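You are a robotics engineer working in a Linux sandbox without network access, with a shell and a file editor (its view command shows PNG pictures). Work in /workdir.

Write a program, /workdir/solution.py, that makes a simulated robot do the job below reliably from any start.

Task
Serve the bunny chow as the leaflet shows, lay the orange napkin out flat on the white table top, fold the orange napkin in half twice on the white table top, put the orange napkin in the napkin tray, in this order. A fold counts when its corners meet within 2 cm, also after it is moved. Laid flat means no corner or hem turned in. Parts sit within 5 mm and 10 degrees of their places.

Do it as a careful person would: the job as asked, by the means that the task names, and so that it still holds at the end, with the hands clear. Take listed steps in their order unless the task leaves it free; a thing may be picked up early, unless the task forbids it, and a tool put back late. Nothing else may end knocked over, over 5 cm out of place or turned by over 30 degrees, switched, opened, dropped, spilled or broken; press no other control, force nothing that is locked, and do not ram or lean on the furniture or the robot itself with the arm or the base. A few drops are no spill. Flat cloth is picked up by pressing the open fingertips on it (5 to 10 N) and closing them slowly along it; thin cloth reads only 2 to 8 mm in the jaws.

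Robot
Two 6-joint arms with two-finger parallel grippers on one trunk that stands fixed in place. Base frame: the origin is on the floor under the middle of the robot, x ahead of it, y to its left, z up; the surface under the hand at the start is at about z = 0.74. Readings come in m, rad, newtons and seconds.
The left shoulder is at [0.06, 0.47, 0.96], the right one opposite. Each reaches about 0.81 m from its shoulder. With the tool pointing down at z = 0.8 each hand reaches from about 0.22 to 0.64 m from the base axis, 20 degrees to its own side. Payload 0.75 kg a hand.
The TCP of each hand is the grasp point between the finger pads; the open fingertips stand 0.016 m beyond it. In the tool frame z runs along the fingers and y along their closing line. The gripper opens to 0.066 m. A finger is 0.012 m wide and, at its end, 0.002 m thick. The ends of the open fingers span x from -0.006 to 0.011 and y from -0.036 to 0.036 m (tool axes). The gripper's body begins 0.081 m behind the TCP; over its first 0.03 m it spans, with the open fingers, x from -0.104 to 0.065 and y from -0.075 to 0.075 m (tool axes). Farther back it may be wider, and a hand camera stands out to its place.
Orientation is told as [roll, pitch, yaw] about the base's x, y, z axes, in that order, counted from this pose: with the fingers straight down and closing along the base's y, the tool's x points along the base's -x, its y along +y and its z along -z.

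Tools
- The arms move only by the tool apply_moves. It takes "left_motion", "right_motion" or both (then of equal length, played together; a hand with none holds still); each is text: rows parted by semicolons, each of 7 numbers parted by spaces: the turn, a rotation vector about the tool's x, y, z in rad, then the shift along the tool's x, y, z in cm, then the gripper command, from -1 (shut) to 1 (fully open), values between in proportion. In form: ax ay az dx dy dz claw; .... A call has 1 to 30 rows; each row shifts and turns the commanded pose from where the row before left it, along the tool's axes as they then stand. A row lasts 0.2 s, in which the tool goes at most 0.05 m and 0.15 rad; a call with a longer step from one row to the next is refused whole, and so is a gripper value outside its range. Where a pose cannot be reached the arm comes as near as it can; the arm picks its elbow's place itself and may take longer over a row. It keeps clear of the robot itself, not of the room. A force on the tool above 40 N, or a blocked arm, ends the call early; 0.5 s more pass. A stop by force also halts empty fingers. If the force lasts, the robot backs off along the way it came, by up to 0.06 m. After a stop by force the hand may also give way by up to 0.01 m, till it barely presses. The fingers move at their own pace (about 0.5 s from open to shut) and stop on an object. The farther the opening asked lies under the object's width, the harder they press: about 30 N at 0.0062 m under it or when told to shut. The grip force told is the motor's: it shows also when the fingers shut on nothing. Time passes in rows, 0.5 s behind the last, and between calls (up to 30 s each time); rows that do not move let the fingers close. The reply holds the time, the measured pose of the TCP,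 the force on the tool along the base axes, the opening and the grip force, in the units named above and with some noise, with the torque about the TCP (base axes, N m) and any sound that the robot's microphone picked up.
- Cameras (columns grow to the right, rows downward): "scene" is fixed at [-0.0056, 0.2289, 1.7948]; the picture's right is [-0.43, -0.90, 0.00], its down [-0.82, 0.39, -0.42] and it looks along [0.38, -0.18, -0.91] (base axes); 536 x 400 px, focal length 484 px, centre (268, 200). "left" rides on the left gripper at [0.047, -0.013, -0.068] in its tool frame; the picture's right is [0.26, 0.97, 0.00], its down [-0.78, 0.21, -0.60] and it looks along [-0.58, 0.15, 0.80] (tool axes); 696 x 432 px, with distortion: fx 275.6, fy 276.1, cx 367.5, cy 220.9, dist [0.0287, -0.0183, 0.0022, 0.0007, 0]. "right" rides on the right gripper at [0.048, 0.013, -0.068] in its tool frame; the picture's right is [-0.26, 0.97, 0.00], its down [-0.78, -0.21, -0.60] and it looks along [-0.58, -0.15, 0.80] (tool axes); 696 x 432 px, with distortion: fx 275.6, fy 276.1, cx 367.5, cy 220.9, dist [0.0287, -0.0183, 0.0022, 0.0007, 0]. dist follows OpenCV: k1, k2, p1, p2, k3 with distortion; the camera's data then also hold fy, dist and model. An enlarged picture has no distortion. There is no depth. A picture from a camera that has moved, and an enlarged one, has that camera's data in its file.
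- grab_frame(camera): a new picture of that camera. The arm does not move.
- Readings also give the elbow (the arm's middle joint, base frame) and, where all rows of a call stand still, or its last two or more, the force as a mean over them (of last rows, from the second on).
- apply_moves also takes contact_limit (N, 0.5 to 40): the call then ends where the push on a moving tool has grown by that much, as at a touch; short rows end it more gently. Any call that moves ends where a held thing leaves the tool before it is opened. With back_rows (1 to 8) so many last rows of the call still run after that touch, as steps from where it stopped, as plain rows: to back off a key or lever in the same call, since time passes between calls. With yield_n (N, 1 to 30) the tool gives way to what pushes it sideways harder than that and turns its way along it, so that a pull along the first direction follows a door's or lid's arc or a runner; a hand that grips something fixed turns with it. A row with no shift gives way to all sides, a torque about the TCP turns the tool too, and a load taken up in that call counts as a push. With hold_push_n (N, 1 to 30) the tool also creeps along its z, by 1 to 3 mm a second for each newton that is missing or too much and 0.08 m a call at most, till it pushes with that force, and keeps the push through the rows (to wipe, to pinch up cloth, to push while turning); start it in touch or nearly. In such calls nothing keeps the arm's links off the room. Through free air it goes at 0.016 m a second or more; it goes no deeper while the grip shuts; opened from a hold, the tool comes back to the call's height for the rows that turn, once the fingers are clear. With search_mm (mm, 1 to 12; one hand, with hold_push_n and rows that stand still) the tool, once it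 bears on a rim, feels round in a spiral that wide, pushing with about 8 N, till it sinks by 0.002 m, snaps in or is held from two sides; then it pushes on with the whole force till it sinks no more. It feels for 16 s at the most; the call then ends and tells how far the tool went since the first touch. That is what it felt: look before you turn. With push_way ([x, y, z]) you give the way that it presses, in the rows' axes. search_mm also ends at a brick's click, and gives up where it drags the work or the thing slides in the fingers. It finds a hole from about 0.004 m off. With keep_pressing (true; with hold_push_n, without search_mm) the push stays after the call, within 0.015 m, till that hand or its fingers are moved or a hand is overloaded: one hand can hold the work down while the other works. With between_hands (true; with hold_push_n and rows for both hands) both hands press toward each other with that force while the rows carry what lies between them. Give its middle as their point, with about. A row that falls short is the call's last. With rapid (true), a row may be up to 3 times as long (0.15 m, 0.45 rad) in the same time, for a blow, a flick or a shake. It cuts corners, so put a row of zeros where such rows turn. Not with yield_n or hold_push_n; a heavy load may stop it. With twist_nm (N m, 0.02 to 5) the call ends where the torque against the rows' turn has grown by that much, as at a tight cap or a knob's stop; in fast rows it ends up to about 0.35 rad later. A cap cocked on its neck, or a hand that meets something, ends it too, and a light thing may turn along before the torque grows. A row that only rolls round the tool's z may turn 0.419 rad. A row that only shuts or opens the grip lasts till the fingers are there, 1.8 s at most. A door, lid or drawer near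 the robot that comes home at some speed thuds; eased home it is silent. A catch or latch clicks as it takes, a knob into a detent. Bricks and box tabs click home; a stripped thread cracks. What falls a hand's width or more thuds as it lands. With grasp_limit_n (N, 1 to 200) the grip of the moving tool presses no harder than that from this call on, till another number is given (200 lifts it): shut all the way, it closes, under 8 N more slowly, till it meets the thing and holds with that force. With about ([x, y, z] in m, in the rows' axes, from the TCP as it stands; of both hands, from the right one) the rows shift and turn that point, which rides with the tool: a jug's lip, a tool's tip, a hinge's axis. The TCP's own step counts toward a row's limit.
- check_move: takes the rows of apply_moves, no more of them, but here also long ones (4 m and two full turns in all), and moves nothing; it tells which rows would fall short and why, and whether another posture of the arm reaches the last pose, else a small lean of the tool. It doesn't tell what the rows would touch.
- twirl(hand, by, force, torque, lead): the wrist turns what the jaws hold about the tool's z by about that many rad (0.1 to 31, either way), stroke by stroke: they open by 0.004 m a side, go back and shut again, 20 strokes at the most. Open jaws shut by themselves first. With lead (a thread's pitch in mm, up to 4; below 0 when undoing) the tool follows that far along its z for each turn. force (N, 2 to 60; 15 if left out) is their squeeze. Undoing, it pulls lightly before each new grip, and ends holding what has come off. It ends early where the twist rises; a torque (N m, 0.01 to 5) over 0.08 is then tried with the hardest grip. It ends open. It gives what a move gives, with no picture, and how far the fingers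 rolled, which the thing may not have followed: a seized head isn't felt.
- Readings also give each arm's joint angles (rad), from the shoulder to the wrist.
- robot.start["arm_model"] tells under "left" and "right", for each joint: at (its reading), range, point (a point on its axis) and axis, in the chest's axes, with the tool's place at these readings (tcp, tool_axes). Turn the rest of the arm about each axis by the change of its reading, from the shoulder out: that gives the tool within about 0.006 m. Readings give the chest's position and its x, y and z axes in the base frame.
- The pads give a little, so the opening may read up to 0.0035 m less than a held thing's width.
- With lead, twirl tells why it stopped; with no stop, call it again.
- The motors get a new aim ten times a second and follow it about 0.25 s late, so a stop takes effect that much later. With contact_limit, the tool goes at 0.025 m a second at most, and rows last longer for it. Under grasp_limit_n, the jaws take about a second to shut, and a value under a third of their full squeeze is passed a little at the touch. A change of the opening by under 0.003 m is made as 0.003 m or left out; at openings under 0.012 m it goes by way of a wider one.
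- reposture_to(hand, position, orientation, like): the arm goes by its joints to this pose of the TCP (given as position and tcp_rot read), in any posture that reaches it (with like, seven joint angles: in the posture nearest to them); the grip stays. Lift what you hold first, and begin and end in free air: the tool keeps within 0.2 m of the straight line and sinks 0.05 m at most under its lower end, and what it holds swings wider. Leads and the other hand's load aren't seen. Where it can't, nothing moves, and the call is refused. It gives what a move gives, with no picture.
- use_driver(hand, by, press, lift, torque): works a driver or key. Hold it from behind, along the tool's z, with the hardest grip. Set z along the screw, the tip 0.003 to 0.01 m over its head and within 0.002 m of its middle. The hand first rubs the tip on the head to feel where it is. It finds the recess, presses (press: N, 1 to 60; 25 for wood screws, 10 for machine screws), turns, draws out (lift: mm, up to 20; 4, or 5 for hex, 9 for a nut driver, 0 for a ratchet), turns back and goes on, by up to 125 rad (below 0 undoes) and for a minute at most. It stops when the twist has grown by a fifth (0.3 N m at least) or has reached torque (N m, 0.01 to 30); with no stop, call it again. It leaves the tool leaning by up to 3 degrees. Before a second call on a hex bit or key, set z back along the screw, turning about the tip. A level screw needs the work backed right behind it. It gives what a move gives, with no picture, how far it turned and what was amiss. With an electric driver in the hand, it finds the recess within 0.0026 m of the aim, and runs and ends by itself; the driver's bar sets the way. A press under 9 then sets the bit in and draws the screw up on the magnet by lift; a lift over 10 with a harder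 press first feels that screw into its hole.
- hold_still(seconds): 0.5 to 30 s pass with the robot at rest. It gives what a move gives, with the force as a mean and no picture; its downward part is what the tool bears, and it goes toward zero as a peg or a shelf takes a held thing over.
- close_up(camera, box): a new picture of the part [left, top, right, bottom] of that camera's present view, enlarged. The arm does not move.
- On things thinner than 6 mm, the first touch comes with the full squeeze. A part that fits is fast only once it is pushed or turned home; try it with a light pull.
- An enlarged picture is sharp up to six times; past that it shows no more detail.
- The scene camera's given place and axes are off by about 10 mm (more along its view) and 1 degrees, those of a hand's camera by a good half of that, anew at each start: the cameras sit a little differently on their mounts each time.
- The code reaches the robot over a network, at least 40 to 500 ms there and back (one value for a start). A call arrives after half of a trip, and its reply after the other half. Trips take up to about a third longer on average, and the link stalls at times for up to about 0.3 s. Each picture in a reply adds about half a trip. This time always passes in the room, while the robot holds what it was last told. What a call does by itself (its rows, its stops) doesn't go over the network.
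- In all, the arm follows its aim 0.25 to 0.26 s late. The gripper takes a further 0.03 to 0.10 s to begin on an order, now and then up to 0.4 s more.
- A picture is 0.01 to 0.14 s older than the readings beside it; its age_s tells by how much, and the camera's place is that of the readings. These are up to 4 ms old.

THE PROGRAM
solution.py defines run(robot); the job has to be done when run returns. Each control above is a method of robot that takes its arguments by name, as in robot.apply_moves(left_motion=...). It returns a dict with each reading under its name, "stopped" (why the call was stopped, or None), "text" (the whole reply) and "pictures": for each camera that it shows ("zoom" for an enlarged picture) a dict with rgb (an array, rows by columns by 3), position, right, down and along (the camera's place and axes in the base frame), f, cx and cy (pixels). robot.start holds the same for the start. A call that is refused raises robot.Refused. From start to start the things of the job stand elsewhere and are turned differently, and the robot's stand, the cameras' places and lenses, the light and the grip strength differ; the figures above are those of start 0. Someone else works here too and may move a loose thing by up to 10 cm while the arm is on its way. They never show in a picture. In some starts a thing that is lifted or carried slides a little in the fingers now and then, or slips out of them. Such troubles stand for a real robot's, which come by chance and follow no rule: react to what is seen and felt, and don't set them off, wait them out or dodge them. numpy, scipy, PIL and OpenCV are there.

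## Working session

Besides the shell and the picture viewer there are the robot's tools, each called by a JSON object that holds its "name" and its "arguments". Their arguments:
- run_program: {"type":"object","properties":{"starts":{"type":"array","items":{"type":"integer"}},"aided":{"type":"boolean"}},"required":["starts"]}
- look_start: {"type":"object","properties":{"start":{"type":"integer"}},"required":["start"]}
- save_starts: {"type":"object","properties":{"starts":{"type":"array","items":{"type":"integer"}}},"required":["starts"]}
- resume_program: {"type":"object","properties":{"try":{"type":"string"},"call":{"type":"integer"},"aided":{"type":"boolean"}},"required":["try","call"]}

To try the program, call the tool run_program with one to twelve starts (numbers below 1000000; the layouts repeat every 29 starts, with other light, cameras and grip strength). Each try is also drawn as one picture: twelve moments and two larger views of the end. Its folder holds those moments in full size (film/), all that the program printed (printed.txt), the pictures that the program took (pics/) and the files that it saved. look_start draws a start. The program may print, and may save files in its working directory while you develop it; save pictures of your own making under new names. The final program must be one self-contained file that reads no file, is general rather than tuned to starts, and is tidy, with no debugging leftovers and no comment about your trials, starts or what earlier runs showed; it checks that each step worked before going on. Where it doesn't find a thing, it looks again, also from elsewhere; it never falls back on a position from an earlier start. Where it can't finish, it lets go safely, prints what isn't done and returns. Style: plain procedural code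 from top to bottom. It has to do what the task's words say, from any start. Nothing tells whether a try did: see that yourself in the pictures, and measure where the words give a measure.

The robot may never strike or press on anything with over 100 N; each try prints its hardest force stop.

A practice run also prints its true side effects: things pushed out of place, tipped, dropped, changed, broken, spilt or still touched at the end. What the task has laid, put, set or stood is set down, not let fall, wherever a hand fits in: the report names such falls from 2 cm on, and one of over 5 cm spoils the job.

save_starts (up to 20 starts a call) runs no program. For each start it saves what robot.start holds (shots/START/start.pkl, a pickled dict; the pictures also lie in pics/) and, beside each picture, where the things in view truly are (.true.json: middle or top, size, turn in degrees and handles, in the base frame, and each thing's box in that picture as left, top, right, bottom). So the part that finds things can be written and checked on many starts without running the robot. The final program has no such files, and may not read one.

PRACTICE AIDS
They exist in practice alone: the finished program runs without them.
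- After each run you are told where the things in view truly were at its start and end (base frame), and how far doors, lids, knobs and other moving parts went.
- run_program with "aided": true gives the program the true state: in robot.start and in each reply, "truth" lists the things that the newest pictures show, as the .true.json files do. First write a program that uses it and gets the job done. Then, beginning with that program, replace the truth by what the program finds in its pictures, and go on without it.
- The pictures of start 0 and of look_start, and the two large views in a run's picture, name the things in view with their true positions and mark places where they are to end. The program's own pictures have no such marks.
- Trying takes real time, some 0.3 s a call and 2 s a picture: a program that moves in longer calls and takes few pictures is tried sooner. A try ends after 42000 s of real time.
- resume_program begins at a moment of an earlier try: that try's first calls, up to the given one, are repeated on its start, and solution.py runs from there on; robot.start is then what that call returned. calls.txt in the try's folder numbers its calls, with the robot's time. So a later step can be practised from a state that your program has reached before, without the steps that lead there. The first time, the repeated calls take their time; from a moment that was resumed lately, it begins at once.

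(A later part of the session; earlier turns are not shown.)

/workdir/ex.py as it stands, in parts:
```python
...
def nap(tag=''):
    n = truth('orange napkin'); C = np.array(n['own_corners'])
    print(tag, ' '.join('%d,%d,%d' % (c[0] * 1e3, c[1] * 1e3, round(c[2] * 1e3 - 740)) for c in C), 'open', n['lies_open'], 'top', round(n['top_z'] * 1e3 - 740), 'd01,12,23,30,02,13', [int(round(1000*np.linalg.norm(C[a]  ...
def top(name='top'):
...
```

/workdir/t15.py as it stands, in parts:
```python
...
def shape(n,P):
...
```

{"name": "run_program", "arguments": {"starts": [0,1,2,3,4,5,6,7,9,10], "aided": true}}

```text
start 0: the program ran to its end; ended at 1171 s after 677 calls; force stops 0; side effects: none; picture: runs/071_start0/film.png
truly, at the start (base frame, m): serving board middle [0.292, -0.208, 0.748], turned -93.0 degrees; curry-filled loaf middle [0.448, -0.098, 0.77], turned 59.0 degrees; bread plug middle [0.383, 0.008, 0.752], turned -14.0 degrees; sambal spoon middle [0.485, -0.198, 0.746], turned -155.0 degrees; carrot sambal dish middle [0.55, -0.083, 0.756], turned 143.0 degrees; chutney dish middle [0.382, -0.402, 0.756], turned -6.0 degrees; raita dish middle [0.277, -0.375, 0.756], turned -136.0 degrees; orange napkin middle [0.471, 0.186, 0.759], its own corners [[0.447, 0.205, 0.741], [0.422, 0.133, 0.749], [0.506, 0.051, 0.741], [0.531, 0.258, 0.743]], 28% lying open; tray top [0.389, 0.428, 0.745], turned -78.0 degrees; napkin tray middle [0.389, 0.428, 0.754], turned -78.0 degrees; leaflet middle [0.715, -0.168, 0.873], turned -92.0 degrees
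truly, at the end (base frame, m): serving board middle [0.287, -0.284, 0.748], turned -92.0 degrees; curry-filled loaf middle [0.289, -0.221, 0.779], turned -92.0 degrees; bread plug middle [0.289, -0.223, 0.812], turned 88.0 degrees; sambal spoon middle [0.229, -0.323, 0.755], turned -92.0 degrees; carrot sambal dish middle [0.337, -0.298, 0.765], turned 169.0 degrees; chutney dish middle [0.334, -0.362, 0.765], turned -106.0 degrees; raita dish middle [0.282, -0.329, 0.765], turned 134.0 degrees; orange napkin middle [0.454, 0.047, 0.742], its own corners [[0.626, 0.165, 0.743], [0.57, -0.118, 0.747], [0.282, -0.072, 0.746], [0.348, 0.208, 0.757]], 97% lying open; white table top top [0.506, 0.04, 0.74], turned -90.0 degrees; tray top [0.389, 0.428, 0.745], turned -78.0 degrees; napkin tray middle [0.389, 0.428, 0.754], turned -78.0 degrees

start 1: the program ran to its end; ended at 462 s after 277 calls; force stops 0; side effects: none; picture: runs/071_start1/film.png
truly, at the start (base frame, m): serving board middle [0.341, -0.168, 0.748], turned -96.0 degrees; curry-filled loaf middle [0.492, -0.443, 0.77], turned 79.0 degrees; bread plug middle [0.586, 0.037, 0.752], turned -86.0 degrees; sambal spoon middle [0.469, -0.121, 0.746], turned 88.0 degrees; carrot sambal dish middle [0.535, -0.325, 0.756], turned -18.0 degrees; chutney dish middle [0.553, -0.059, 0.756], turned -13.0 degrees; raita dish middle [0.334, -0.352, 0.756], turned 115.0 degrees; orange napkin middle [0.475, 0.188, 0.755], its own corners [[0.447, 0.202, 0.74], [0.418, 0.111, 0.76], [0.496, 0.051, 0.741], [0.566, 0.292, 0.741]], 38% lying open; white table top top [0.556, 0.04, 0.74], turned -90.0 degrees; tray top [0.38, 0.401, 0.745], turned -88.0 degrees; leaflet middle [0.769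, -0.151, 0.873], turned -91.0 degrees; napkin tray middle [0.38, 0.401, 0.754], turned -88.0 degrees
truly, at the end (base frame, m): serving board middle [0.34, -0.168, 0.748], turned -96.0 degrees; curry-filled loaf middle [0.345, -0.106, 0.779], turned -96.0 degrees; bread plug middle [0.586, 0.037, 0.752], turned -86.0 degrees; sambal spoon middle [0.494, -0.095, 0.746], turned 82.0 degrees; carrot sambal dish middle [0.535, -0.325, 0.756], turned -18.0 degrees; chutney dish middle [0.551, -0.207, 0.756], turned 11.0 degrees; raita dish middle [0.334, -0.352, 0.756], turned 115.0 degrees; orange napkin middle [0.475, 0.188, 0.755], its own corners [[0.447, 0.202, 0.74], [0.418, 0.111, 0.76], [0.496, 0.051, 0.741], [0.566, 0.292, 0.741]], 38% lying open; white table top top [0.556, 0.04, 0.74], turned -90.0 degrees; tray top [0.38, 0.401, 0.745], turned -88.0 degrees; napkin tray middle [0.38, 0.401, 0.754], turned -88.0 degrees

start 2: the program ran to its end; ended at 719 s after 386 calls; force stops 0; side effects: none; picture: runs/071_start2/film.png
truly, at the start (base frame, m): serving board middle [0.314, -0.221, 0.748], turned 91.0 degrees; curry-filled loaf middle [0.547, -0.224, 0.77], turned 0.0 degrees; bread plug middle [0.465, -0.168, 0.752], turned 75.0 degrees; sambal spoon middle [0.489, -0.012, 0.746], turned 53.0 degrees; carrot sambal dish middle [0.495, -0.325, 0.756], turned 16.0 degrees; chutney dish middle [0.372, -0.393, 0.756], turned 81.0 degrees; raita dish middle [0.533, -0.417, 0.756], turned -43.0 degrees; orange napkin middle [0.443, 0.174, 0.763], its own corners [[0.427, 0.206, 0.741], [0.385, 0.115, 0.762], [0.442, 0.046, 0.741], [0.521, 0.225, 0.744]], 27% lying open; white table top top [0.506, 0.04, 0.74], turned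 -90.0 degrees; tray top [0.346, 0.463, 0.745], turned -79.0 degrees; napkin tray middle [0.346, 0.463, 0.754], turned -79.0 degrees; leaflet middle [0.714, -0.152, 0.873], turned -89.0 degrees
truly, at the end (base frame, m): serving board middle [0.31, -0.283, 0.748], turned 94.0 degrees; curry-filled loaf middle [0.313, -0.348, 0.779], turned 94.0 degrees; bread plug middle [0.312, -0.348, 0.812], turned 94.0 degrees; sambal spoon middle [0.362, -0.242, 0.755], turned 94.0 degrees; carrot sambal dish middle [0.259, -0.275, 0.765], turned -146.0 degrees; chutney dish middle [0.255, -0.211, 0.765], turned 175.0 degrees; raita dish middle [0.311, -0.24, 0.765], turned 50.0 degrees; orange napkin middle [0.495, 0.025, 0.742], its own corners [[0.538, 0.165, 0.749], [0.526, -0.117, 0.751], [0.539, -0.122, 0.743], [0.564, 0.169, 0.743]], 46% lying open; white table top top [0.506, 0.04, 0.74], turned -90.0 degrees; napkin tray middle [0.346, 0.463, 0.754], turned -79.0 degrees

start 3: the program ran to its end; ended at 1177 s after 739 calls; force stops 0; side effects: none; picture: runs/071_start3/film.png
truly, at the start (base frame, m): serving board middle [0.263, -0.196, 0.748], turned -91.0 degrees; curry-filled loaf middle [0.436, -0.282, 0.77], turned 85.0 degrees; bread plug middle [0.407, 0.0, 0.752], turned 158.0 degrees; sambal spoon middle [0.424, -0.1, 0.746], turned -175.0 degrees; carrot sambal dish middle [0.399, -0.385, 0.756], turned -76.0 degrees; chutney dish middle [0.389, -0.163, 0.756], turned 176.0 degrees; raita dish middle [0.343, -0.473, 0.756], turned 29.0 degrees; orange napkin middle [0.373, 0.183, 0.758], its own corners [[0.348, 0.197, 0.741], [0.331, 0.107, 0.746], [0.41, 0.06, 0.743], [0.429, 0.27, 0.741]], 30% lying open; white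 table top top [0.456, 0.04, 0.74], turned -90.0 degrees; tray top [0.365, 0.44, 0.745], turned -117.0 degrees; leaflet middle [0.654, -0.123, 0.873], turned -88.0 degrees; napkin tray middle [0.365, 0.44, 0.754], turned -117.0 degrees
truly, at the end (base frame, m): serving board middle [0.288, -0.281, 0.748], turned -89.0 degrees; curry-filled loaf middle [0.286, -0.218, 0.779], turned -89.0 degrees; bread plug middle [0.285, -0.22, 0.812], turned -89.0 degrees; sambal spoon middle [0.231, -0.323, 0.755], turned -90.0 degrees; carrot sambal dish middle [0.337, -0.292, 0.765], turned -166.0 degrees; chutney dish middle [0.339, -0.356, 0.765], turned 83.0 degrees; raita dish middle [0.284, -0.325, 0.765], turned 119.0 degrees; orange napkin middle [0.338, 0.12, 0.753], its own corners [[0.518, 0.144, 0.741], [0.236, 0.202, 0.741], [0.341, 0.016, 0.755], [0.282, 0.154, 0.744]], 33% lying open; white table top top [0.456, 0.04, 0.74], turned -90.0 degrees; tray top [0.365, 0.44, 0.745], turned -117.0 degrees; napkin tray middle [0.365, 0.44, 0.754], turned -117.0 degrees

start 4: the program ran to its end; ended at 855 s after 509 calls; force stops 0; side effects: none; picture: runs/071_start4/film.png
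truly, at the start (base frame, m): serving board middle [0.306, -0.225, 0.748], turned -90.0 degrees; curry-filled loaf middle [0.489, -0.283, 0.77], turned -157.0 degrees; bread plug middle [0.54, -0.162, 0.752], turned 11.0 degrees; sambal spoon middle [0.498, -0.047, 0.746], turned 32.0 degrees; carrot sambal dish middle [0.386, -0.446, 0.756], turned -2.0 degrees; chutney dish middle [0.38, -0.026, 0.756], turned 93.0 degrees; raita dish middle [0.306, -0.435, 0.756], turned -119.0 degrees; orange napkin middle [0.464, 0.106, 0.757], its own corners [[0.443, 0.14, 0.74], [0.389, 0.057, 0.761], [0.429, -0.034, 0.742], [0.568, 0.156, 0.741]], 36% lying open; white table top top [0.506, -0.01, 0.74], turned -90.0 degrees; tray top [0.449, 0.347, 0.745], turned -73.0 degrees; leaflet middle [0.716, -0.152, 0.873], turned -88.0 degrees; napkin tray middle [0.449, 0.347, 0.754], turned -73.0 degrees
truly, at the end (base frame, m): serving board middle [0.306, -0.222, 0.748], turned -89.0 degrees; curry-filled loaf middle [0.304, -0.159, 0.779], turned 91.0 degrees; bread plug middle [0.303, -0.161, 0.812], turned -89.0 degrees; sambal spoon middle [0.249, -0.262, 0.755], turned -89.0 degrees; carrot sambal dish middle [0.355, -0.233, 0.765], turned -1.0 degrees; chutney dish middle [0.357, -0.298, 0.765], turned 4.0 degrees; raita dish middle [0.303, -0.267, 0.765], turned -163.0 degrees; orange napkin middle [0.433, 0.338, 0.749], its own corners [[0.387, 0.26, 0.746], [0.39, 0.242, 0.749], [0.37, 0.273, 0.771], [0.388, 0.257, 0.746]], 28% lying open; white table top top [0.506, -0.01, 0.74], turned -90.0 degrees; tray top [0.449, 0.347, 0.745], turned -73.0 degrees; napkin tray middle [0.449, 0.347, 0.754], turned -73.0 degrees

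start 5: the program ran to its end; ended at 1429 s after 682 calls; force stops 0; side effects: none; picture: runs/071_start5/film.png
truly, at the start (base frame, m): serving board middle [0.329, -0.271, 0.748], turned -88.0 degrees; curry-filled loaf middle [0.518, -0.321, 0.77], turned -5.0 degrees; bread plug middle [0.604, -0.318, 0.752], turned -85.0 degrees; sambal spoon middle [0.504, -0.141, 0.746], turned 44.0 degrees; carrot sambal dish middle [0.59, -0.513, 0.756], turned 118.0 degrees; chutney dish middle [0.546, -0.425, 0.756], turned -122.0 degrees; raita dish middle [0.296, -0.529, 0.756], turned -164.0 degrees; orange napkin middle [0.461, 0.053, 0.763], its own corners [[0.442, 0.082, 0.74], [0.4, 0.023, 0.754], [0.485, -0.08, 0.741], [0.515, 0.132, 0.743]], 29% lying open; white table top top [0.556, -0.06, 0.74], turned -90.0 degrees; tray top [0.428, 0.373, 0.745], turned -123.0 degrees; napkin tray middle [0.428, 0.373, 0.754], turned -123.0 degrees
truly, at the end (base frame, m): serving board middle [0.329, -0.286, 0.748], turned -87.0 degrees; curry-filled loaf middle [0.325, -0.223, 0.779], turned -87.0 degrees; bread plug middle [0.326, -0.225, 0.812], turned 93.0 degrees; sambal spoon middle [0.275, -0.329, 0.755], turned -87.0 degrees; carrot sambal dish middle [0.379, -0.295, 0.765], turned 31.0 degrees; chutney dish middle [0.382, -0.359, 0.765], turned 151.0 degrees; raita dish middle [0.327, -0.33, 0.765], turned 137.0 degrees; orange napkin middle [0.369, 0.123, 0.752], its own corners [[0.519, 0.076, 0.741], [0.292, 0.067, 0.769], [0.282, 0.074, 0.75], [0.36, 0.188, 0.749]], 29% lying open; white table top top [0.556, -0.06, 0.74], turned -90.0 degrees; tray top [0.428, 0.373, 0.745], turned -123.0 degrees; napkin tray middle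 [0.428, 0.373, 0.754], turned -123.0 degrees

start 6: the program ran to its end; ended at 1023 s after 626 calls; force stops 0; side effects: none; picture: runs/071_start6/film.png
truly, at the start (base frame, m): serving board middle [0.414, -0.07, 0.748], turned 92.0 degrees; curry-filled loaf middle [0.53, -0.282, 0.77], turned -60.0 degrees; bread plug middle [0.368, -0.308, 0.752], turned -123.0 degrees; sambal spoon middle [0.584, 0.023, 0.746], turned -19.0 degrees; carrot sambal dish middle [0.627, -0.193, 0.756], turned 151.0 degrees; chutney dish middle [0.568, -0.091, 0.756], turned -96.0 degrees; raita dish middle [0.609, -0.384, 0.756], turned -33.0 degrees; orange napkin middle [0.559, 0.23, 0.759], its own corners [[0.536, 0.255, 0.74], [0.564, 0.155, 0.746], [0.599, 0.095, 0.741], [0.62, 0.304, 0.741]], 29% lying open; white table top top [0.606, 0.09, 0.74], turned -90.0 degrees; tray top [0.493, 0.513, 0.745], turned -94.0 degrees
truly, at the end (base frame, m): serving board middle [0.425, -0.276, 0.748], turned 95.0 degrees; curry-filled loaf middle [0.43, -0.341, 0.779], turned -85.0 degrees; bread plug middle [0.428, -0.342, 0.812], turned -85.0 degrees; sambal spoon middle [0.475, -0.232, 0.755], turned 98.0 degrees; carrot sambal dish middle [0.374, -0.268, 0.765], turned 41.0 degrees; chutney dish middle [0.368, -0.205, 0.765], turned -15.0 degrees; raita dish middle [0.425, -0.232, 0.765], turned -97.0 degrees; orange napkin middle [0.548, 0.035, 0.743], its own corners [[0.636, 0.149, 0.751], [0.601, -0.113, 0.75], [0.584, -0.122, 0.741], [0.628, 0.166, 0.742]], 49% lying open; white table top top [0.606, 0.09, 0.74], turned -90.0 degrees; tray top [0.493, 0.513, 0.745], turned -94.0 degrees; napkin tray middle [0.493, 0.513, 0.754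], turned -94.0 degrees

start 7: the program ran to its end; ended at 1192 s after 589 calls; force stops 0; side effects: none; picture: runs/071_start7/film.png
truly, at the start (base frame, m): serving board middle [0.313, -0.077, 0.748], turned -88.0 degrees; curry-filled loaf middle [0.487, -0.305, 0.77], turned 133.0 degrees; bread plug middle [0.468, -0.171, 0.752], turned 114.0 degrees; sambal spoon middle [0.52, 0.07, 0.746], turned -166.0 degrees; carrot sambal dish middle [0.25, -0.242, 0.756], turned 104.0 degrees; chutney dish middle [0.539, -0.024, 0.756], turned 35.0 degrees; raita dish middle [0.341, -0.259, 0.756], turned -174.0 degrees; orange napkin middle [0.385, 0.293, 0.76], its own corners [[0.371, 0.318, 0.741], [0.307, 0.247, 0.74], [0.361, 0.182, 0.741], [0.507, 0.354, 0.741]], 33% lying open; white table top top [0.506, 0.14, 0.74], turned -90.0 degrees; tray top [0.343, 0.558, 0.745], turned -71.0 degrees; leaflet middle [0.715, -0.024, 0.873], turned -91.0 degrees; napkin tray middle [0.343, 0.558, 0.754], turned -71.0 degrees
truly, at the end (base frame, m): serving board middle [0.332, -0.286, 0.748], turned -85.0 degrees; curry-filled loaf middle [0.326, -0.224, 0.779], turned -85.0 degrees; bread plug middle [0.325, -0.226, 0.812], turned -85.0 degrees; sambal spoon middle [0.28, -0.332, 0.755], turned -85.0 degrees; carrot sambal dish middle [0.382, -0.294, 0.765], turned 17.0 degrees; chutney dish middle [0.387, -0.358, 0.765], turned 14.0 degrees; raita dish middle [0.332, -0.33, 0.765], turned -125.0 degrees; orange napkin middle [0.526, -0.03, 0.747], its own corners [[0.549, 0.171, 0.741], [0.489, -0.064, 0.752], [0.429, -0.204, 0.75], [0.49, -0.07, 0.753]], 29% lying open; white table top top [0.506, 0.14, 0.74], turned -90.0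 degrees; tray top [0.343, 0.558, 0.745], turned -71.0 degrees; napkin tray middle [0.343, 0.558, 0.754], turned -71.0 degrees

start 9: the program ran to its end; ended at 664 s after 452 calls; force stops 1, the hardest at 40 N; side effects: none; picture: runs/071_start9/film.png
truly, at the start (base frame, m): serving board middle [0.245, -0.292, 0.748], turned -82.0 degrees; curry-filled loaf middle [0.466, -0.352, 0.77], turned 116.0 degrees; bread plug middle [0.443, -0.255, 0.752], turned 169.0 degrees; sambal spoon middle [0.468, -0.148, 0.746], turned 15.0 degrees; carrot sambal dish middle [0.403, -0.448, 0.756], turned 95.0 degrees; chutney dish middle [0.485, -0.489, 0.756], turned 12.0 degrees; raita dish middle [0.353, -0.537, 0.756], turned -30.0 degrees; orange napkin middle [0.353, 0.073, 0.758], its own corners [[0.319, 0.087, 0.741], [0.363, -0.029, 0.757], [0.4, -0.047, 0.741], [0.4, 0.174, 0.741]], 33% lying open; white table top top [0.456, -0.06, 0.74], turned -90.0 degrees; tray top [0.358, 0.328, 0.745], turned -99.0 degrees; leaflet middle [0.644, -0.21, 0.873], turned -90.0 degrees; napkin tray middle [0.358, 0.328, 0.754], turned -99.0 degrees
truly, at the end (base frame, m): serving board middle [0.298, -0.298, 0.748], turned -81.0 degrees; curry-filled loaf middle [0.287, -0.237, 0.779], turned -81.0 degrees; bread plug middle [0.289, -0.238, 0.812], turned -81.0 degrees; sambal spoon middle [0.247, -0.348, 0.755], turned -81.0 degrees; carrot sambal dish middle [0.348, -0.302, 0.765], turned 91.0 degrees; chutney dish middle [0.359, -0.366, 0.765], turned -80.0 degrees; raita dish middle [0.301, -0.343, 0.765], turned -125.0 degrees; orange napkin middle [0.368, -0.001, 0.742], its own corners [[0.225, 0.144, 0.741], [0.238, -0.126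, 0.741], [0.502, -0.152, 0.741], [0.503, 0.127, 0.74]], 95% lying open; white table top top [0.456, -0.06, 0.74], turned -90.0 degrees; tray top [0.358, 0.328, 0.745], turned -99.0 degrees; napkin tray middle [0.358, 0.328, 0.754], turned -99.0 degrees

start 10: the program ran to its end; ended at 1271 s after 696 calls; force stops 0; side effects: none; picture: runs/071_start10/film.png
truly, at the start (base frame, m): serving board middle [0.356, -0.125, 0.748], turned -90.0 degrees; curry-filled loaf middle [0.563, -0.216, 0.77], turned -137.0 degrees; bread plug middle [0.518, 0.036, 0.752], turned -1.0 degrees; sambal spoon middle [0.586, -0.042, 0.746], turned 81.0 degrees; carrot sambal dish middle [0.31, -0.29, 0.756], turned 14.0 degrees; chutney dish middle [0.358, -0.397, 0.756], turned -140.0 degrees; raita dish middle [0.531, -0.35, 0.756], turned 39.0 degrees; orange napkin middle [0.47, 0.251, 0.757], its own corners [[0.455, 0.267, 0.741], [0.415, 0.215, 0.755], [0.449, 0.127, 0.741], [0.553, 0.3, 0.74]], 30% lying open; white table top top [0.556, 0.09, 0.74], turned -90.0 degrees; tray top [0.493, 0.509, 0.745], turned -93.0 degrees
truly, at the end (base frame, m): serving board middle [0.359, -0.276, 0.748], turned -88.0 degrees; curry-filled loaf middle [0.358, -0.211, 0.779], turned 92.0 degrees; bread plug middle [0.359, -0.209, 0.812], turned 92.0 degrees; sambal spoon middle [0.304, -0.319, 0.755], turned -88.0 degrees; carrot sambal dish middle [0.41, -0.286, 0.765], turned -80.0 degrees; chutney dish middle [0.411, -0.35, 0.765], turned 129.0 degrees; raita dish middle [0.357, -0.32, 0.765], turned 83.0 degrees; orange napkin middle [0.46, 0.025, 0.743], its own corners [[0.555, 0.172, 0.747], [0.56, -0.107, 0.764], [0.323, -0.125, 0.742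], [0.327, 0.164, 0.741]], 84% lying open; white table top top [0.556, 0.09, 0.74], turned -90.0 degrees; napkin tray middle [0.493, 0.509, 0.754], turned -93.0 degrees
```

```bash
cd /workdir; for r in runs/071_*; do echo "== $r $(tail -1 $r/printed.txt | cut -c1-150)"; grep -E "^(NAPKIN|LAY|L[124] |TRAY|END|   (dropped|behind.* 0\.[2-9]|CAUGHT|LOST))" $r/dev.txt | sed -E 's/d01,12,23,30,02,13//' | cut -c1-170; done
```

```text
== runs/071_start0 
NAPKIN spot [0.42 0.03] 0.18400000000000008 [ 0.6165 -0.157  -0.028 ] [0.3809 0.4343 0.2224]
LAY share 0.263 [0.   0.53 0.87 0.  ] 447,205,1 422,133,9 506,51,1 531,258,3 open 0.28 top 65  [77, 118, 209, 99, 165, 166]
LAY share 0.914 [0.33 0.92 0.91 0.5 ] 292,160,1 299,-131,1 572,-132,1 553,135,1 open 0.96 top 12  [291, 273, 268, 262, 405, 368]
LAY share 0.918 [0.   0.91 0.9  0.53] 292,163,1 304,-126,1 583,-121,1 554,146,1 open 0.96 top 12  [289, 279, 269, 263, 407, 369]
LAY share 0.825 [0.57 0.87 0.96 0.47] 362,208,1 309,-79,1 574,-124,1 578,138,1 open 0.87 top 21  [292, 269, 262, 227, 394, 346]
LAY share 0.775 [0.7  0.82 0.92 0.53] 362,205,1 312,-84,1 560,-127,1 526,154,6 open 0.8 top 21  [293, 252, 283, 172, 387, 320]
LAY share 0.744 [0.67 0.85 0.92 0.6 ] 372,201,1 334,-92,1 564,-131,2 511,154,1 open 0.74 top 29  [295, 233, 290, 147, 384, 303]
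LAY share 0.733 [0.78 0.87 0.97 0.  ] 396,204,1 344,-86,1 545,-137,8 513,145,4 open 0.74 top 23  [295, 207, 284, 131, 372, 286]
LAY share 0.709 [0.74 0.87 0.91 0.  ] 374,186,1 334,-107,1 547,-149,5 467,127,3 open 0.73 top 17  [296, 217, 287, 110, 377, 269]
LAY share 0.618 [0.   0.81 0.9  0.66] 409,194,1 353,-95,1 476,-136,7 465,153,1 open 0.63 top 17  [294, 130, 289, 69, 337, 272]
LAY share 0.573 [0.31 0.86 0.9  0.82] 425,203,1 381,-87,1 488,-143,7 438,148,2 open 0.59 top 26  [293, 121, 295, 57, 352, 242]
LAY share 0.740 [0.78 0.63 0.88 0.  ] 579,146,1 563,-98,1 345,-133,6 351,158,17 open 0.75 top 26  [245, 221, 291, 229, 364, 333]
LAY share 0.912 [0.8  0.82 0.97 0.83] 617,158,6 566,-119,6 279,-74,7 349,206,17 open 0.95 top 17  [282, 291, 289, 272, 410, 391]
END ['loaf', 'plug', 'chutney', 'carrot', 'raita', 'spoon'] 1170.7
== runs/071_start1 
END ['loaf'] 461.5
== runs/071_start10 
NAPKIN spot [0.42 0.03] 0.22900000000000012 [ 0.6462 -0.187  -0.1   ] [0.496  0.5072 1.5176]
LAY share 0.282 [0.   0.   0.82 0.  ] 455,267,1 415,215,15 449,127,1 553,300,0 open 0.3 top 51  [67, 95, 202, 103, 140, 163]
LAY share 0.356 [0.37 0.   0.8  0.  ] 454,264,1 415,209,12 458,55,1 577,277,1 open 0.38 top 46  [68, 160, 252, 124, 209, 176]
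LAY share 0.898 [0.   0.91 0.94 0.49] 308,204,1 294,-84,1 572,-111,1 566,156,1 open 0.92 top 17  [288, 279, 267, 262, 411, 363]
LAY share 0.867 [0.44 0.94 0.98 0.  ] 318,206,1 291,-83,1 526,-113,1 557,139,1 open 0.88 top 16  [290, 237, 254, 248, 381, 346]
LAY share 0.776 [0.38 0.91 0.93 0.59] 340,196,1 316,-94,1 542,-122,3 498,151,0 open 0.78 top 17  [291, 228, 277, 164, 377, 305]
LAY share 0.676 [0.71 0.88 0.91 0.66] 390,213,1 337,-73,1 509,-128,2 484,162,1 open 0.68 top 27  [291, 181, 291, 107, 361, 277]
LAY share 0.620 [0.79 0.84 0.92 0.76] 405,212,1 365,-79,1 471,-117,1 472,173,1 open 0.63 top 21  [294, 113, 290, 78, 336, 274]
LAY share 0.612 [0.54 0.9  0.95 0.6 ] 407,196,1 389,-97,1 490,-118,1 496,168,1 open 0.63 top 22  [294, 103, 286, 93, 325, 286]
LAY share 0.598 [0.49 0.87 0.92 0.42] 397,180,1 408,-114,1 495,-121,1 486,170,1 open 0.62 top 27  [294, 87, 291, 90, 317, 295]
LAY share 0.782 [0.53 0.41 0.86 0.72] 540,166,1 553,-84,4 336,-140,2 313,150,1 open 0.8 top 17  [250, 224, 291, 228, 368, 335]
LAY share 0.808 [0.49 0.34 0.89 0.49] 543,174,20 552,-104,21 311,-112,2 331,178,1 open 0.84 top 22  [278, 242, 291, 213, 369, 359]
LAY share 0.822 [0.86 0.33 0.89 0.  ] 561,168,7 562,-98,26 326,-115,2 343,174,1 open 0.85 top 26  [267, 238, 290, 218, 368, 350]
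END ['loaf', 'plug', 'chutney', 'carrot', 'raita', 'spoon'] 1271.0
== runs/071_start2 
NAPKIN spot [0.42 0.03] 0.18100000000000008 [ 0.6134 -0.1525  0.028 ] [0.3471 0.4648 0.2013]
LAY share 0.259 [0.89 0.46 0.79 0.  ] 427,206,1 385,115,22 442,46,1 521,225,4 open 0.27 top 78  [102, 92, 196, 96, 161, 176]
LAY share 0.941 [0.75 0.91 0.95 0.  ] 300,182,1 293,-108,1 580,-115,4 581,175,1 open 0.96 top 9  [290, 287, 290, 281, 408, 404]
LAY share 0.947 [0.71 0.91 0.97 0.32] 296,176,1 293,-118,1 572,-121,2 587,167,2 open 0.97 top 11  [294, 279, 288, 291, 405, 409]
   dropped 521,153,21 502,-112,9 547,-118,3 563,170,2 open 0.46 top 26  [266, 46, 288, 49, 273, 289]
L2 share 0.434 [0.71 0.9  0.76 0.66] [-19. -13.  -2.  -1.] 538,165,9 526,-117,11 539,-122,3 564,169,3 open 0.46 top 20  [282, 16, 292, 27, 287, 289]
END ['loaf', 'plug', 'chutney', 'carrot', 'raita', 'spoon', 'napkin laid flat'] 719.3
== runs/071_start3 
NAPKIN spot [0.3674 0.03  ] 0.18100000000000008 [ 0.5524 -0.127   0.044 ] [0.3636 0.4409 1.0885]
LAY share 0.277 [0.   0.68 0.31 0.83] 348,197,1 331,107,6 410,60,3 429,270,1 open 0.3 top 61  [92, 92, 211, 109, 150, 190]
LAY share 0.891 [0.   0.   0.96 0.68] 294,172,1 229,-70,1 513,-106,2 516,161,1 open 0.92 top 23  [251, 286, 267, 222, 354, 368]
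LAY share 0.859 [0.   0.92 0.96 0.64] 287,226,1 243,-63,1 509,-108,1 531,153,1 open 0.88 top 19  [292, 270, 262, 255, 401, 360]
LAY share 0.830 [0.41 0.9  0.94 0.5 ] 285,197,1 267,-98,1 520,-110,1 532,143,1 open 0.86 top 20  [296, 253, 253, 253, 387, 358]
LAY share 0.763 [0.81 0.89 0.9  0.6 ] 288,190,1 271,-104,1 481,-115,8 475,152,1 open 0.78 top 25  [294, 210, 267, 191, 361, 327]
LAY share 0.761 [0.84 0.9  0.93 0.56] 316,196,1 288,-95,1 510,-115,12 507,148,1 open 0.76 top 23  [292, 223, 263, 197, 367, 327]
LAY share 0.751 [0.49 0.85 0.91 0.41] 304,189,1 291,-106,1 509,-118,7 465,139,1 open 0.76 top 19  [295, 218, 261, 169, 369, 301]
LAY share 0.732 [0.32 0.88 0.89 0.58] 319,202,1 290,-89,1 504,-111,4 481,140,1 open 0.75 top 19  [292, 215, 252, 173, 364, 298]
LAY share 0.705 [0.5  0.89 0.92 0.65] 319,190,1 299,-104,1 506,-122,8 453,128,1 open 0.72 top 24  [295, 208, 256, 148, 364, 278]
LAY share 0.664 [0.68 0.86 0.84 0.63] 358,207,1 301,-82,1 503,-127,9 438,125,1 open 0.67 top 26  [295, 207, 260, 115, 364, 248]
LAY share 0.605 [0.64 0.78 0.89 0.57] 383,211,1 308,-72,1 513,-128,7 432,116,1 open 0.61 top 28  [293, 213, 257, 107, 363, 225]
LAY share 0.586 [0.44 0.77 0.86 0.52] 399,209,1 307,-66,1 495,-142,10 425,114,1 open 0.6 top 23  [290, 203, 266, 98, 364, 215]
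END ['loaf', 'plug', 'chutney', 'carrot', 'raita', 'spoon'] 1177.2
== runs/071_start4 
NAPKIN spot [0.42 0.03] 0.1990000000000001 [ 0.6165 -0.1555  0.028 ] [0.4489 0.3461 0.3003]
LAY share 0.348 [0.77 0.45 0.93 0.  ] 443,140,0 389,57,21 429,-34,2 568,156,1 open 0.36 top 60  [101, 101, 235, 126, 175, 206]
LAY share 0.925 [0.   0.84 0.99 0.74] 301,221,1 264,-68,1 552,-110,1 580,173,1 open 0.95 top 9  [291, 291, 284, 283, 415, 397]
LAY share 0.935 [0.68 0.89 0.88 0.59] 293,184,1 293,-109,1 579,-110,1 584,174,1 open 0.95 top 8  [293, 286, 284, 291, 410, 406]
L1 share 0.922 [0.83 0.69 0.91 0.69] [-14. -12. -12.  -4.] 286,184,10 280,-94,1 574,-104,3 570,183,1 open 0.95 top 10  [278, 294, 287, 284, 407, 401]
   dropped 561,166,17 532,-113,18 542,-116,2 566,171,1 open 0.5 top 21  [281, 19, 288, 17, 283, 287]
L2 share 0.490 [0.62 0.9  0.88 0.77] [-0. -0.  1.  1.] 565,171,3 535,-116,15 541,-118,1 567,171,3 open 0.5 top 15  [289, 15, 290, 2, 290, 289]
L2 share 0.480 [0.83 0.72 0.88 0.68] [-4. -1. -9.  1.] 574,-59,3 289,-74,15 289,-80,1 575,-60,3 open 0.5 top 15  [286, 15, 287, 1, 286, 287]
   dropped 560,-59,2 581,-58,4 562,-60,13 561,-60,1 open 0.26 top 22  [21, 21, 12, 2, 11, 20]
L4 share 0.250 [0.5  0.83 0.56 0.34] [-11.   3.   5.  10.] 559,-59,2 581,-59,2 567,-64,9 560,-61,1 open 0.27 top 18  [22, 16, 11, 2, 12, 21]
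L4 share 0.250 [0.79 0.73 0.61 0.6 ] [-9.  2.  8.  9.] 472,17,2 487,2,2 474,8,10 471,16,1 open 0.27 top 17  [21, 16, 12, 2, 12, 21]
TRAY 387,260,6 390,242,9 370,273,31 388,257,6 open 0.28 top 33  [18, 43, 35, 3, 33, 15]
END ['loaf', 'plug', 'chutney', 'carrot', 'raita', 'spoon', 'napkin laid flat', 'first fold', 'second fold', 'napkin in the tray', 'board back in its place'] 855.1
== runs/071_start5 
NAPKIN spot [0.42 0.03] 0.22900000000000012 [ 0.6611 -0.2455  0.044 ] [0.4275 0.376  1.0005]
LAY share 0.270 [0.75 0.55 0.83 0.69] 442,82,0 400,23,14 485,-80,1 515,132,3 open 0.29 top 69  [74, 134, 214, 89, 168, 159]
LAY share 0.866 [0.   0.51 0.95 0.65] 376,204,1 282,-54,1 571,-101,1 551,158,1 open 0.89 top 19  [275, 293, 260, 181, 362, 342]
LAY share 0.873 [0.   0.56 0.96 0.53] 360,209,1 299,-71,1 584,-95,1 568,152,1 open 0.89 top 18  [287, 286, 248, 216, 378, 349]
LAY share 0.841 [0.71 0.89 0.9  0.51] 327,204,1 306,-88,1 577,-106,1 542,144,4 open 0.86 top 21  [293, 272, 252, 223, 398, 331]
LAY share 0.809 [0.49 0.88 0.94 0.36] 341,194,1 310,-98,1 562,-125,1 548,127,8 open 0.82 top 23  [294, 253, 252, 218, 388, 328]
LAY share 0.811 [0.48 0.83 0.91 0.54] 356,206,1 314,-85,1 547,-124,1 558,125,10 open 0.82 top 16  [294, 236, 249, 218, 381, 322]
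LAY share 0.765 [0.42 0.78 0.9  0.78] 381,219,1 314,-66,1 541,-126,1 554,119,9 open 0.79 top 18  [293, 235, 245, 200, 380, 303]
LAY share 0.717 [0.72 0.78 0.93 0.55] 376,208,1 320,-79,1 530,-132,9 488,126,2 open 0.73 top 20  [292, 217, 261, 139, 373, 265]
LAY share 0.692 [0.   0.78 0.9  0.37] 406,210,1 341,-77,1 543,-133,8 500,124,1 open 0.7 top 23  [294, 210, 261, 127, 369, 256]
LAY share 0.620 [0.   0.8  0.89 0.  ] 427,233,1 359,-54,1 559,-133,4 452,108,1 open 0.63 top 21  [295, 215, 264, 127, 389, 187]
LAY share 0.577 [0.69 0.83 0.9  0.39] 448,225,1 363,-56,1 559,-144,10 443,94,1 open 0.59 top 26  [294, 215, 265, 131, 385, 170]
LAY share 0.308 [0.53 0.95 0.38 0.44] 566,159,4 321,55,21 289,69,10 365,183,12 open 0.32 top 37  [267, 37, 137, 203, 291, 136]
END ['loaf', 'plug', 'chutney', 'carrot', 'raita', 'spoon'] 1428.4
== runs/071_start6 
   LOST spoon [0.4151 0.1598 0.8109 0.0115 0.3914 1.7035]
NAPKIN spot [0.465 0.03 ] 0.28000000000000014 [ 0.7149 -0.136   0.028 ] [0.4958 0.5109 1.4922]
LAY share 0.270 [0.   0.47 0.85 0.  ] 536,255,0 564,155,6 599,95,1 620,304,1 open 0.29 top 65  [104, 70, 210, 97, 172, 159]
LAY share 0.361 [0.9 0.  0.  0. ] 535,250,1 545,139,1 512,22,1 657,252,1 open 0.39 top 60  [111, 122, 272, 122, 229, 159]
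LAY share 0.924 [0.36 0.85 0.98 0.41] 340,184,1 338,-106,1 621,-111,1 622,173,1 open 0.96 top 9  [290, 283, 284, 282, 407, 398]
LAY share 0.932 [0.7  0.84 0.93 0.  ] 347,191,1 340,-102,1 622,-112,1 635,179,1 open 0.98 top 9  [293, 282, 291, 288, 409, 407]
LAY share 0.927 [0.   0.92 0.99 0.35] 338,181,1 336,-111,1 618,-114,1 614,171,1 open 0.97 top 11  [292, 282, 285, 276, 407, 396]
LAY share 0.932 [0.   0.88 0.97 0.  ] 350,192,1 338,-100,1 621,-112,1 626,164,1 open 0.97 top 12  [292, 283, 276, 277, 407, 391]
LAY share 0.914 [0.   0.88 0.96 0.33] 353,201,1 336,-91,1 618,-108,1 621,157,4 open 0.95 top 18  [292, 283, 265, 272, 407, 378]
LAY share 0.917 [0.4  0.92 0.94 0.32] 355,202,1 336,-89,1 618,-108,1 621,160,6 open 0.95 top 20  [292, 283, 268, 269, 407, 378]
LAY share 0.936 [0.33 0.88 0.96 0.51] 357,201,1 336,-90,1 624,-115,1 630,159,5 open 0.97 top 19  [292, 289, 274, 276, 414, 385]
   dropped 586,156,33 552,-100,21 583,-119,2 624,159,7 open 0.47 top 33  [259, 41, 281, 46, 277, 269]
L2 share 0.462 [0.33 0.67 0.76 0.43] [ -7.   9. -32.   3.] 636,149,11 601,-113,10 584,-122,1 628,166,2 open 0.49 top 21  [264, 21, 291, 21, 276, 280]
END ['loaf', 'plug', 'chutney', 'carrot', 'raita', 'spoon', 'napkin laid flat'] 1023.1
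== runs/071_start7 
NAPKIN spot [0.42 0.03] 0.17500000000000007 [ 0.6106 -0.016  -0.004 ] [0.3343 0.5624 0.3411]
LAY share 0.318 [0.82 0.   0.77 0.  ] 371,318,1 307,247,0 361,182,1 507,354,1 open 0.33 top 61  [96, 85, 226, 141, 136, 227]
LAY share 0.447 [0.   0.   0.33 0.88] 369,317,1 306,260,1 442,96,3 513,335,1 open 0.47 top 53  [85, 213, 249, 145, 233, 220]
LAY share 0.405 [0.  0.  0.  0.4] 618,177,1 415,104,2 569,-112,24 396,76,12 open 0.43 top 31  [216, 266, 256, 244, 294, 35]
LAY share 0.412 [0.43 0.   0.   0.  ] 594,197,1 373,40,5 543,-170,26 388,40,5 open 0.43 top 32  [271, 271, 262, 259, 371, 15]
LAY share 0.415 [0.5 0.  0.  0. ] 552,189,1 415,-32,5 617,-196,21 432,-28,5 open 0.43 top 29  [260, 261, 250, 248, 391, 17]
LAY share 0.239 [0.   0.47 0.49 0.  ] 594,150,1 335,165,6 418,34,9 341,153,11 open 0.26 top 30  [259, 155, 142, 253, 211, 14]
LAY share 0.285 [0.   0.5  0.34 0.  ] 574,148,1 473,-75,8 372,-151,12 478,-84,13 open 0.31 top 28  [245, 126, 125, 251, 361, 11]
LAY share 0.281 [0.   0.   0.   0.35] 568,171,4 479,-67,12 413,-174,11 481,-63,9 open 0.3 top 27  [254, 126, 130, 250, 378, 5]
LAY share 0.262 [0.   0.   0.4  0.47] 549,171,1 489,-64,12 429,-204,10 490,-70,13 open 0.29 top 38  [243, 152, 147, 248, 394, 6]
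END ['loaf', 'plug', 'chutney', 'carrot', 'raita', 'spoon'] 1191.3
== runs/071_start9 
NAPKIN spot [0.365  0.0191] 0.17800000000000007 [ 0.5408 -0.2155 -0.004 ] [0.36   0.3249 1.41  ]
LAY share 0.317 [0.62 0.93 0.   0.84] 319,87,1 363,-29,17 400,-47,1 400,174,1 open 0.33 top 59  [125, 44, 221, 119, 157, 207]
LAY share 0.897 [0.44 0.86 0.96 0.73] 239,163,1 247,-128,1 527,-124,1 510,148,1 open 0.94 top 13  [291, 280, 273, 271, 407, 381]
LAY share 0.927 [0.46 0.88 0.98 0.71] 243,167,1 250,-121,1 537,-119,1 519,159,1 open 0.96 top 9  [288, 287, 279, 276, 410, 388]
LAY share 0.928 [0.44 0.91 0.97 0.39] 247,173,1 257,-115,1 544,-110,1 525,167,0 open 0.96 top 9  [288, 287, 278, 278, 410, 389]
L1 share 0.920 [0.42 0.93 0.   0.64] [-25. -24. -16.  -6.] 240,163,1 257,-119,1 520,-134,1 518,144,0 open 0.96 top 13  [283, 263, 278, 279, 408, 371]
L1 share 0.926 [0.44 0.84 0.41 0.61] [-18. -18. -12.  -6.] 229,148,1 243,-126,10 522,-137,1 508,140,0 open 0.97 top 17  [275, 279, 277, 279, 409, 376]
L1 share 0.914 [0.42 0.84 0.4  0.55] [-32. -16. -10.  -6.] 225,144,1 238,-126,1 502,-152,1 503,127,0 open 0.95 top 15  [270, 265, 279, 279, 405, 366]
END ['loaf', 'plug', 'chutney', 'carrot', 'raita', 'spoon', 'napkin laid flat'] 664.4
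```

```bash
cd /workdir && cat > mt.py <<'E'
import sys,cv2,numpy as np,glob
H=int(sys.argv[1]);ims=[]
for p in sys.argv[2:]:
    for f in sorted(glob.glob(p)):
        i=cv2.imread(f);i=cv2.resize(i,(int(H*i.shape[1]/i.shape[0]),H),interpolation=cv2.INTER_AREA);cv2.putText(i,f.split('start')[-1].replace('/',':')[:-4],(2,14),0,.5,(0,120,0),2);ims.append(i)
L=[[]]
for i in ims:
    if sum(k.shape[1] for k in L[-1])+i.shape[1]>2000: L.append([])
    L[-1].append(i)
L=[np.hstack(l) for l in L];W=max(r.shape[1] for r in L)
cv2.imwrite('v/a.png',np.vstack([np.pad(r,((0,0),(0,W-r.shape[1]),(0,0))) for r in L]))
E
python3 mt.py 330 'runs/071_start[0234569]/x0[123]*' 'runs/071_start7/x0[1-5]*' 'runs/071_start10/x0[1-4]*'
```

```text
(no output)
```

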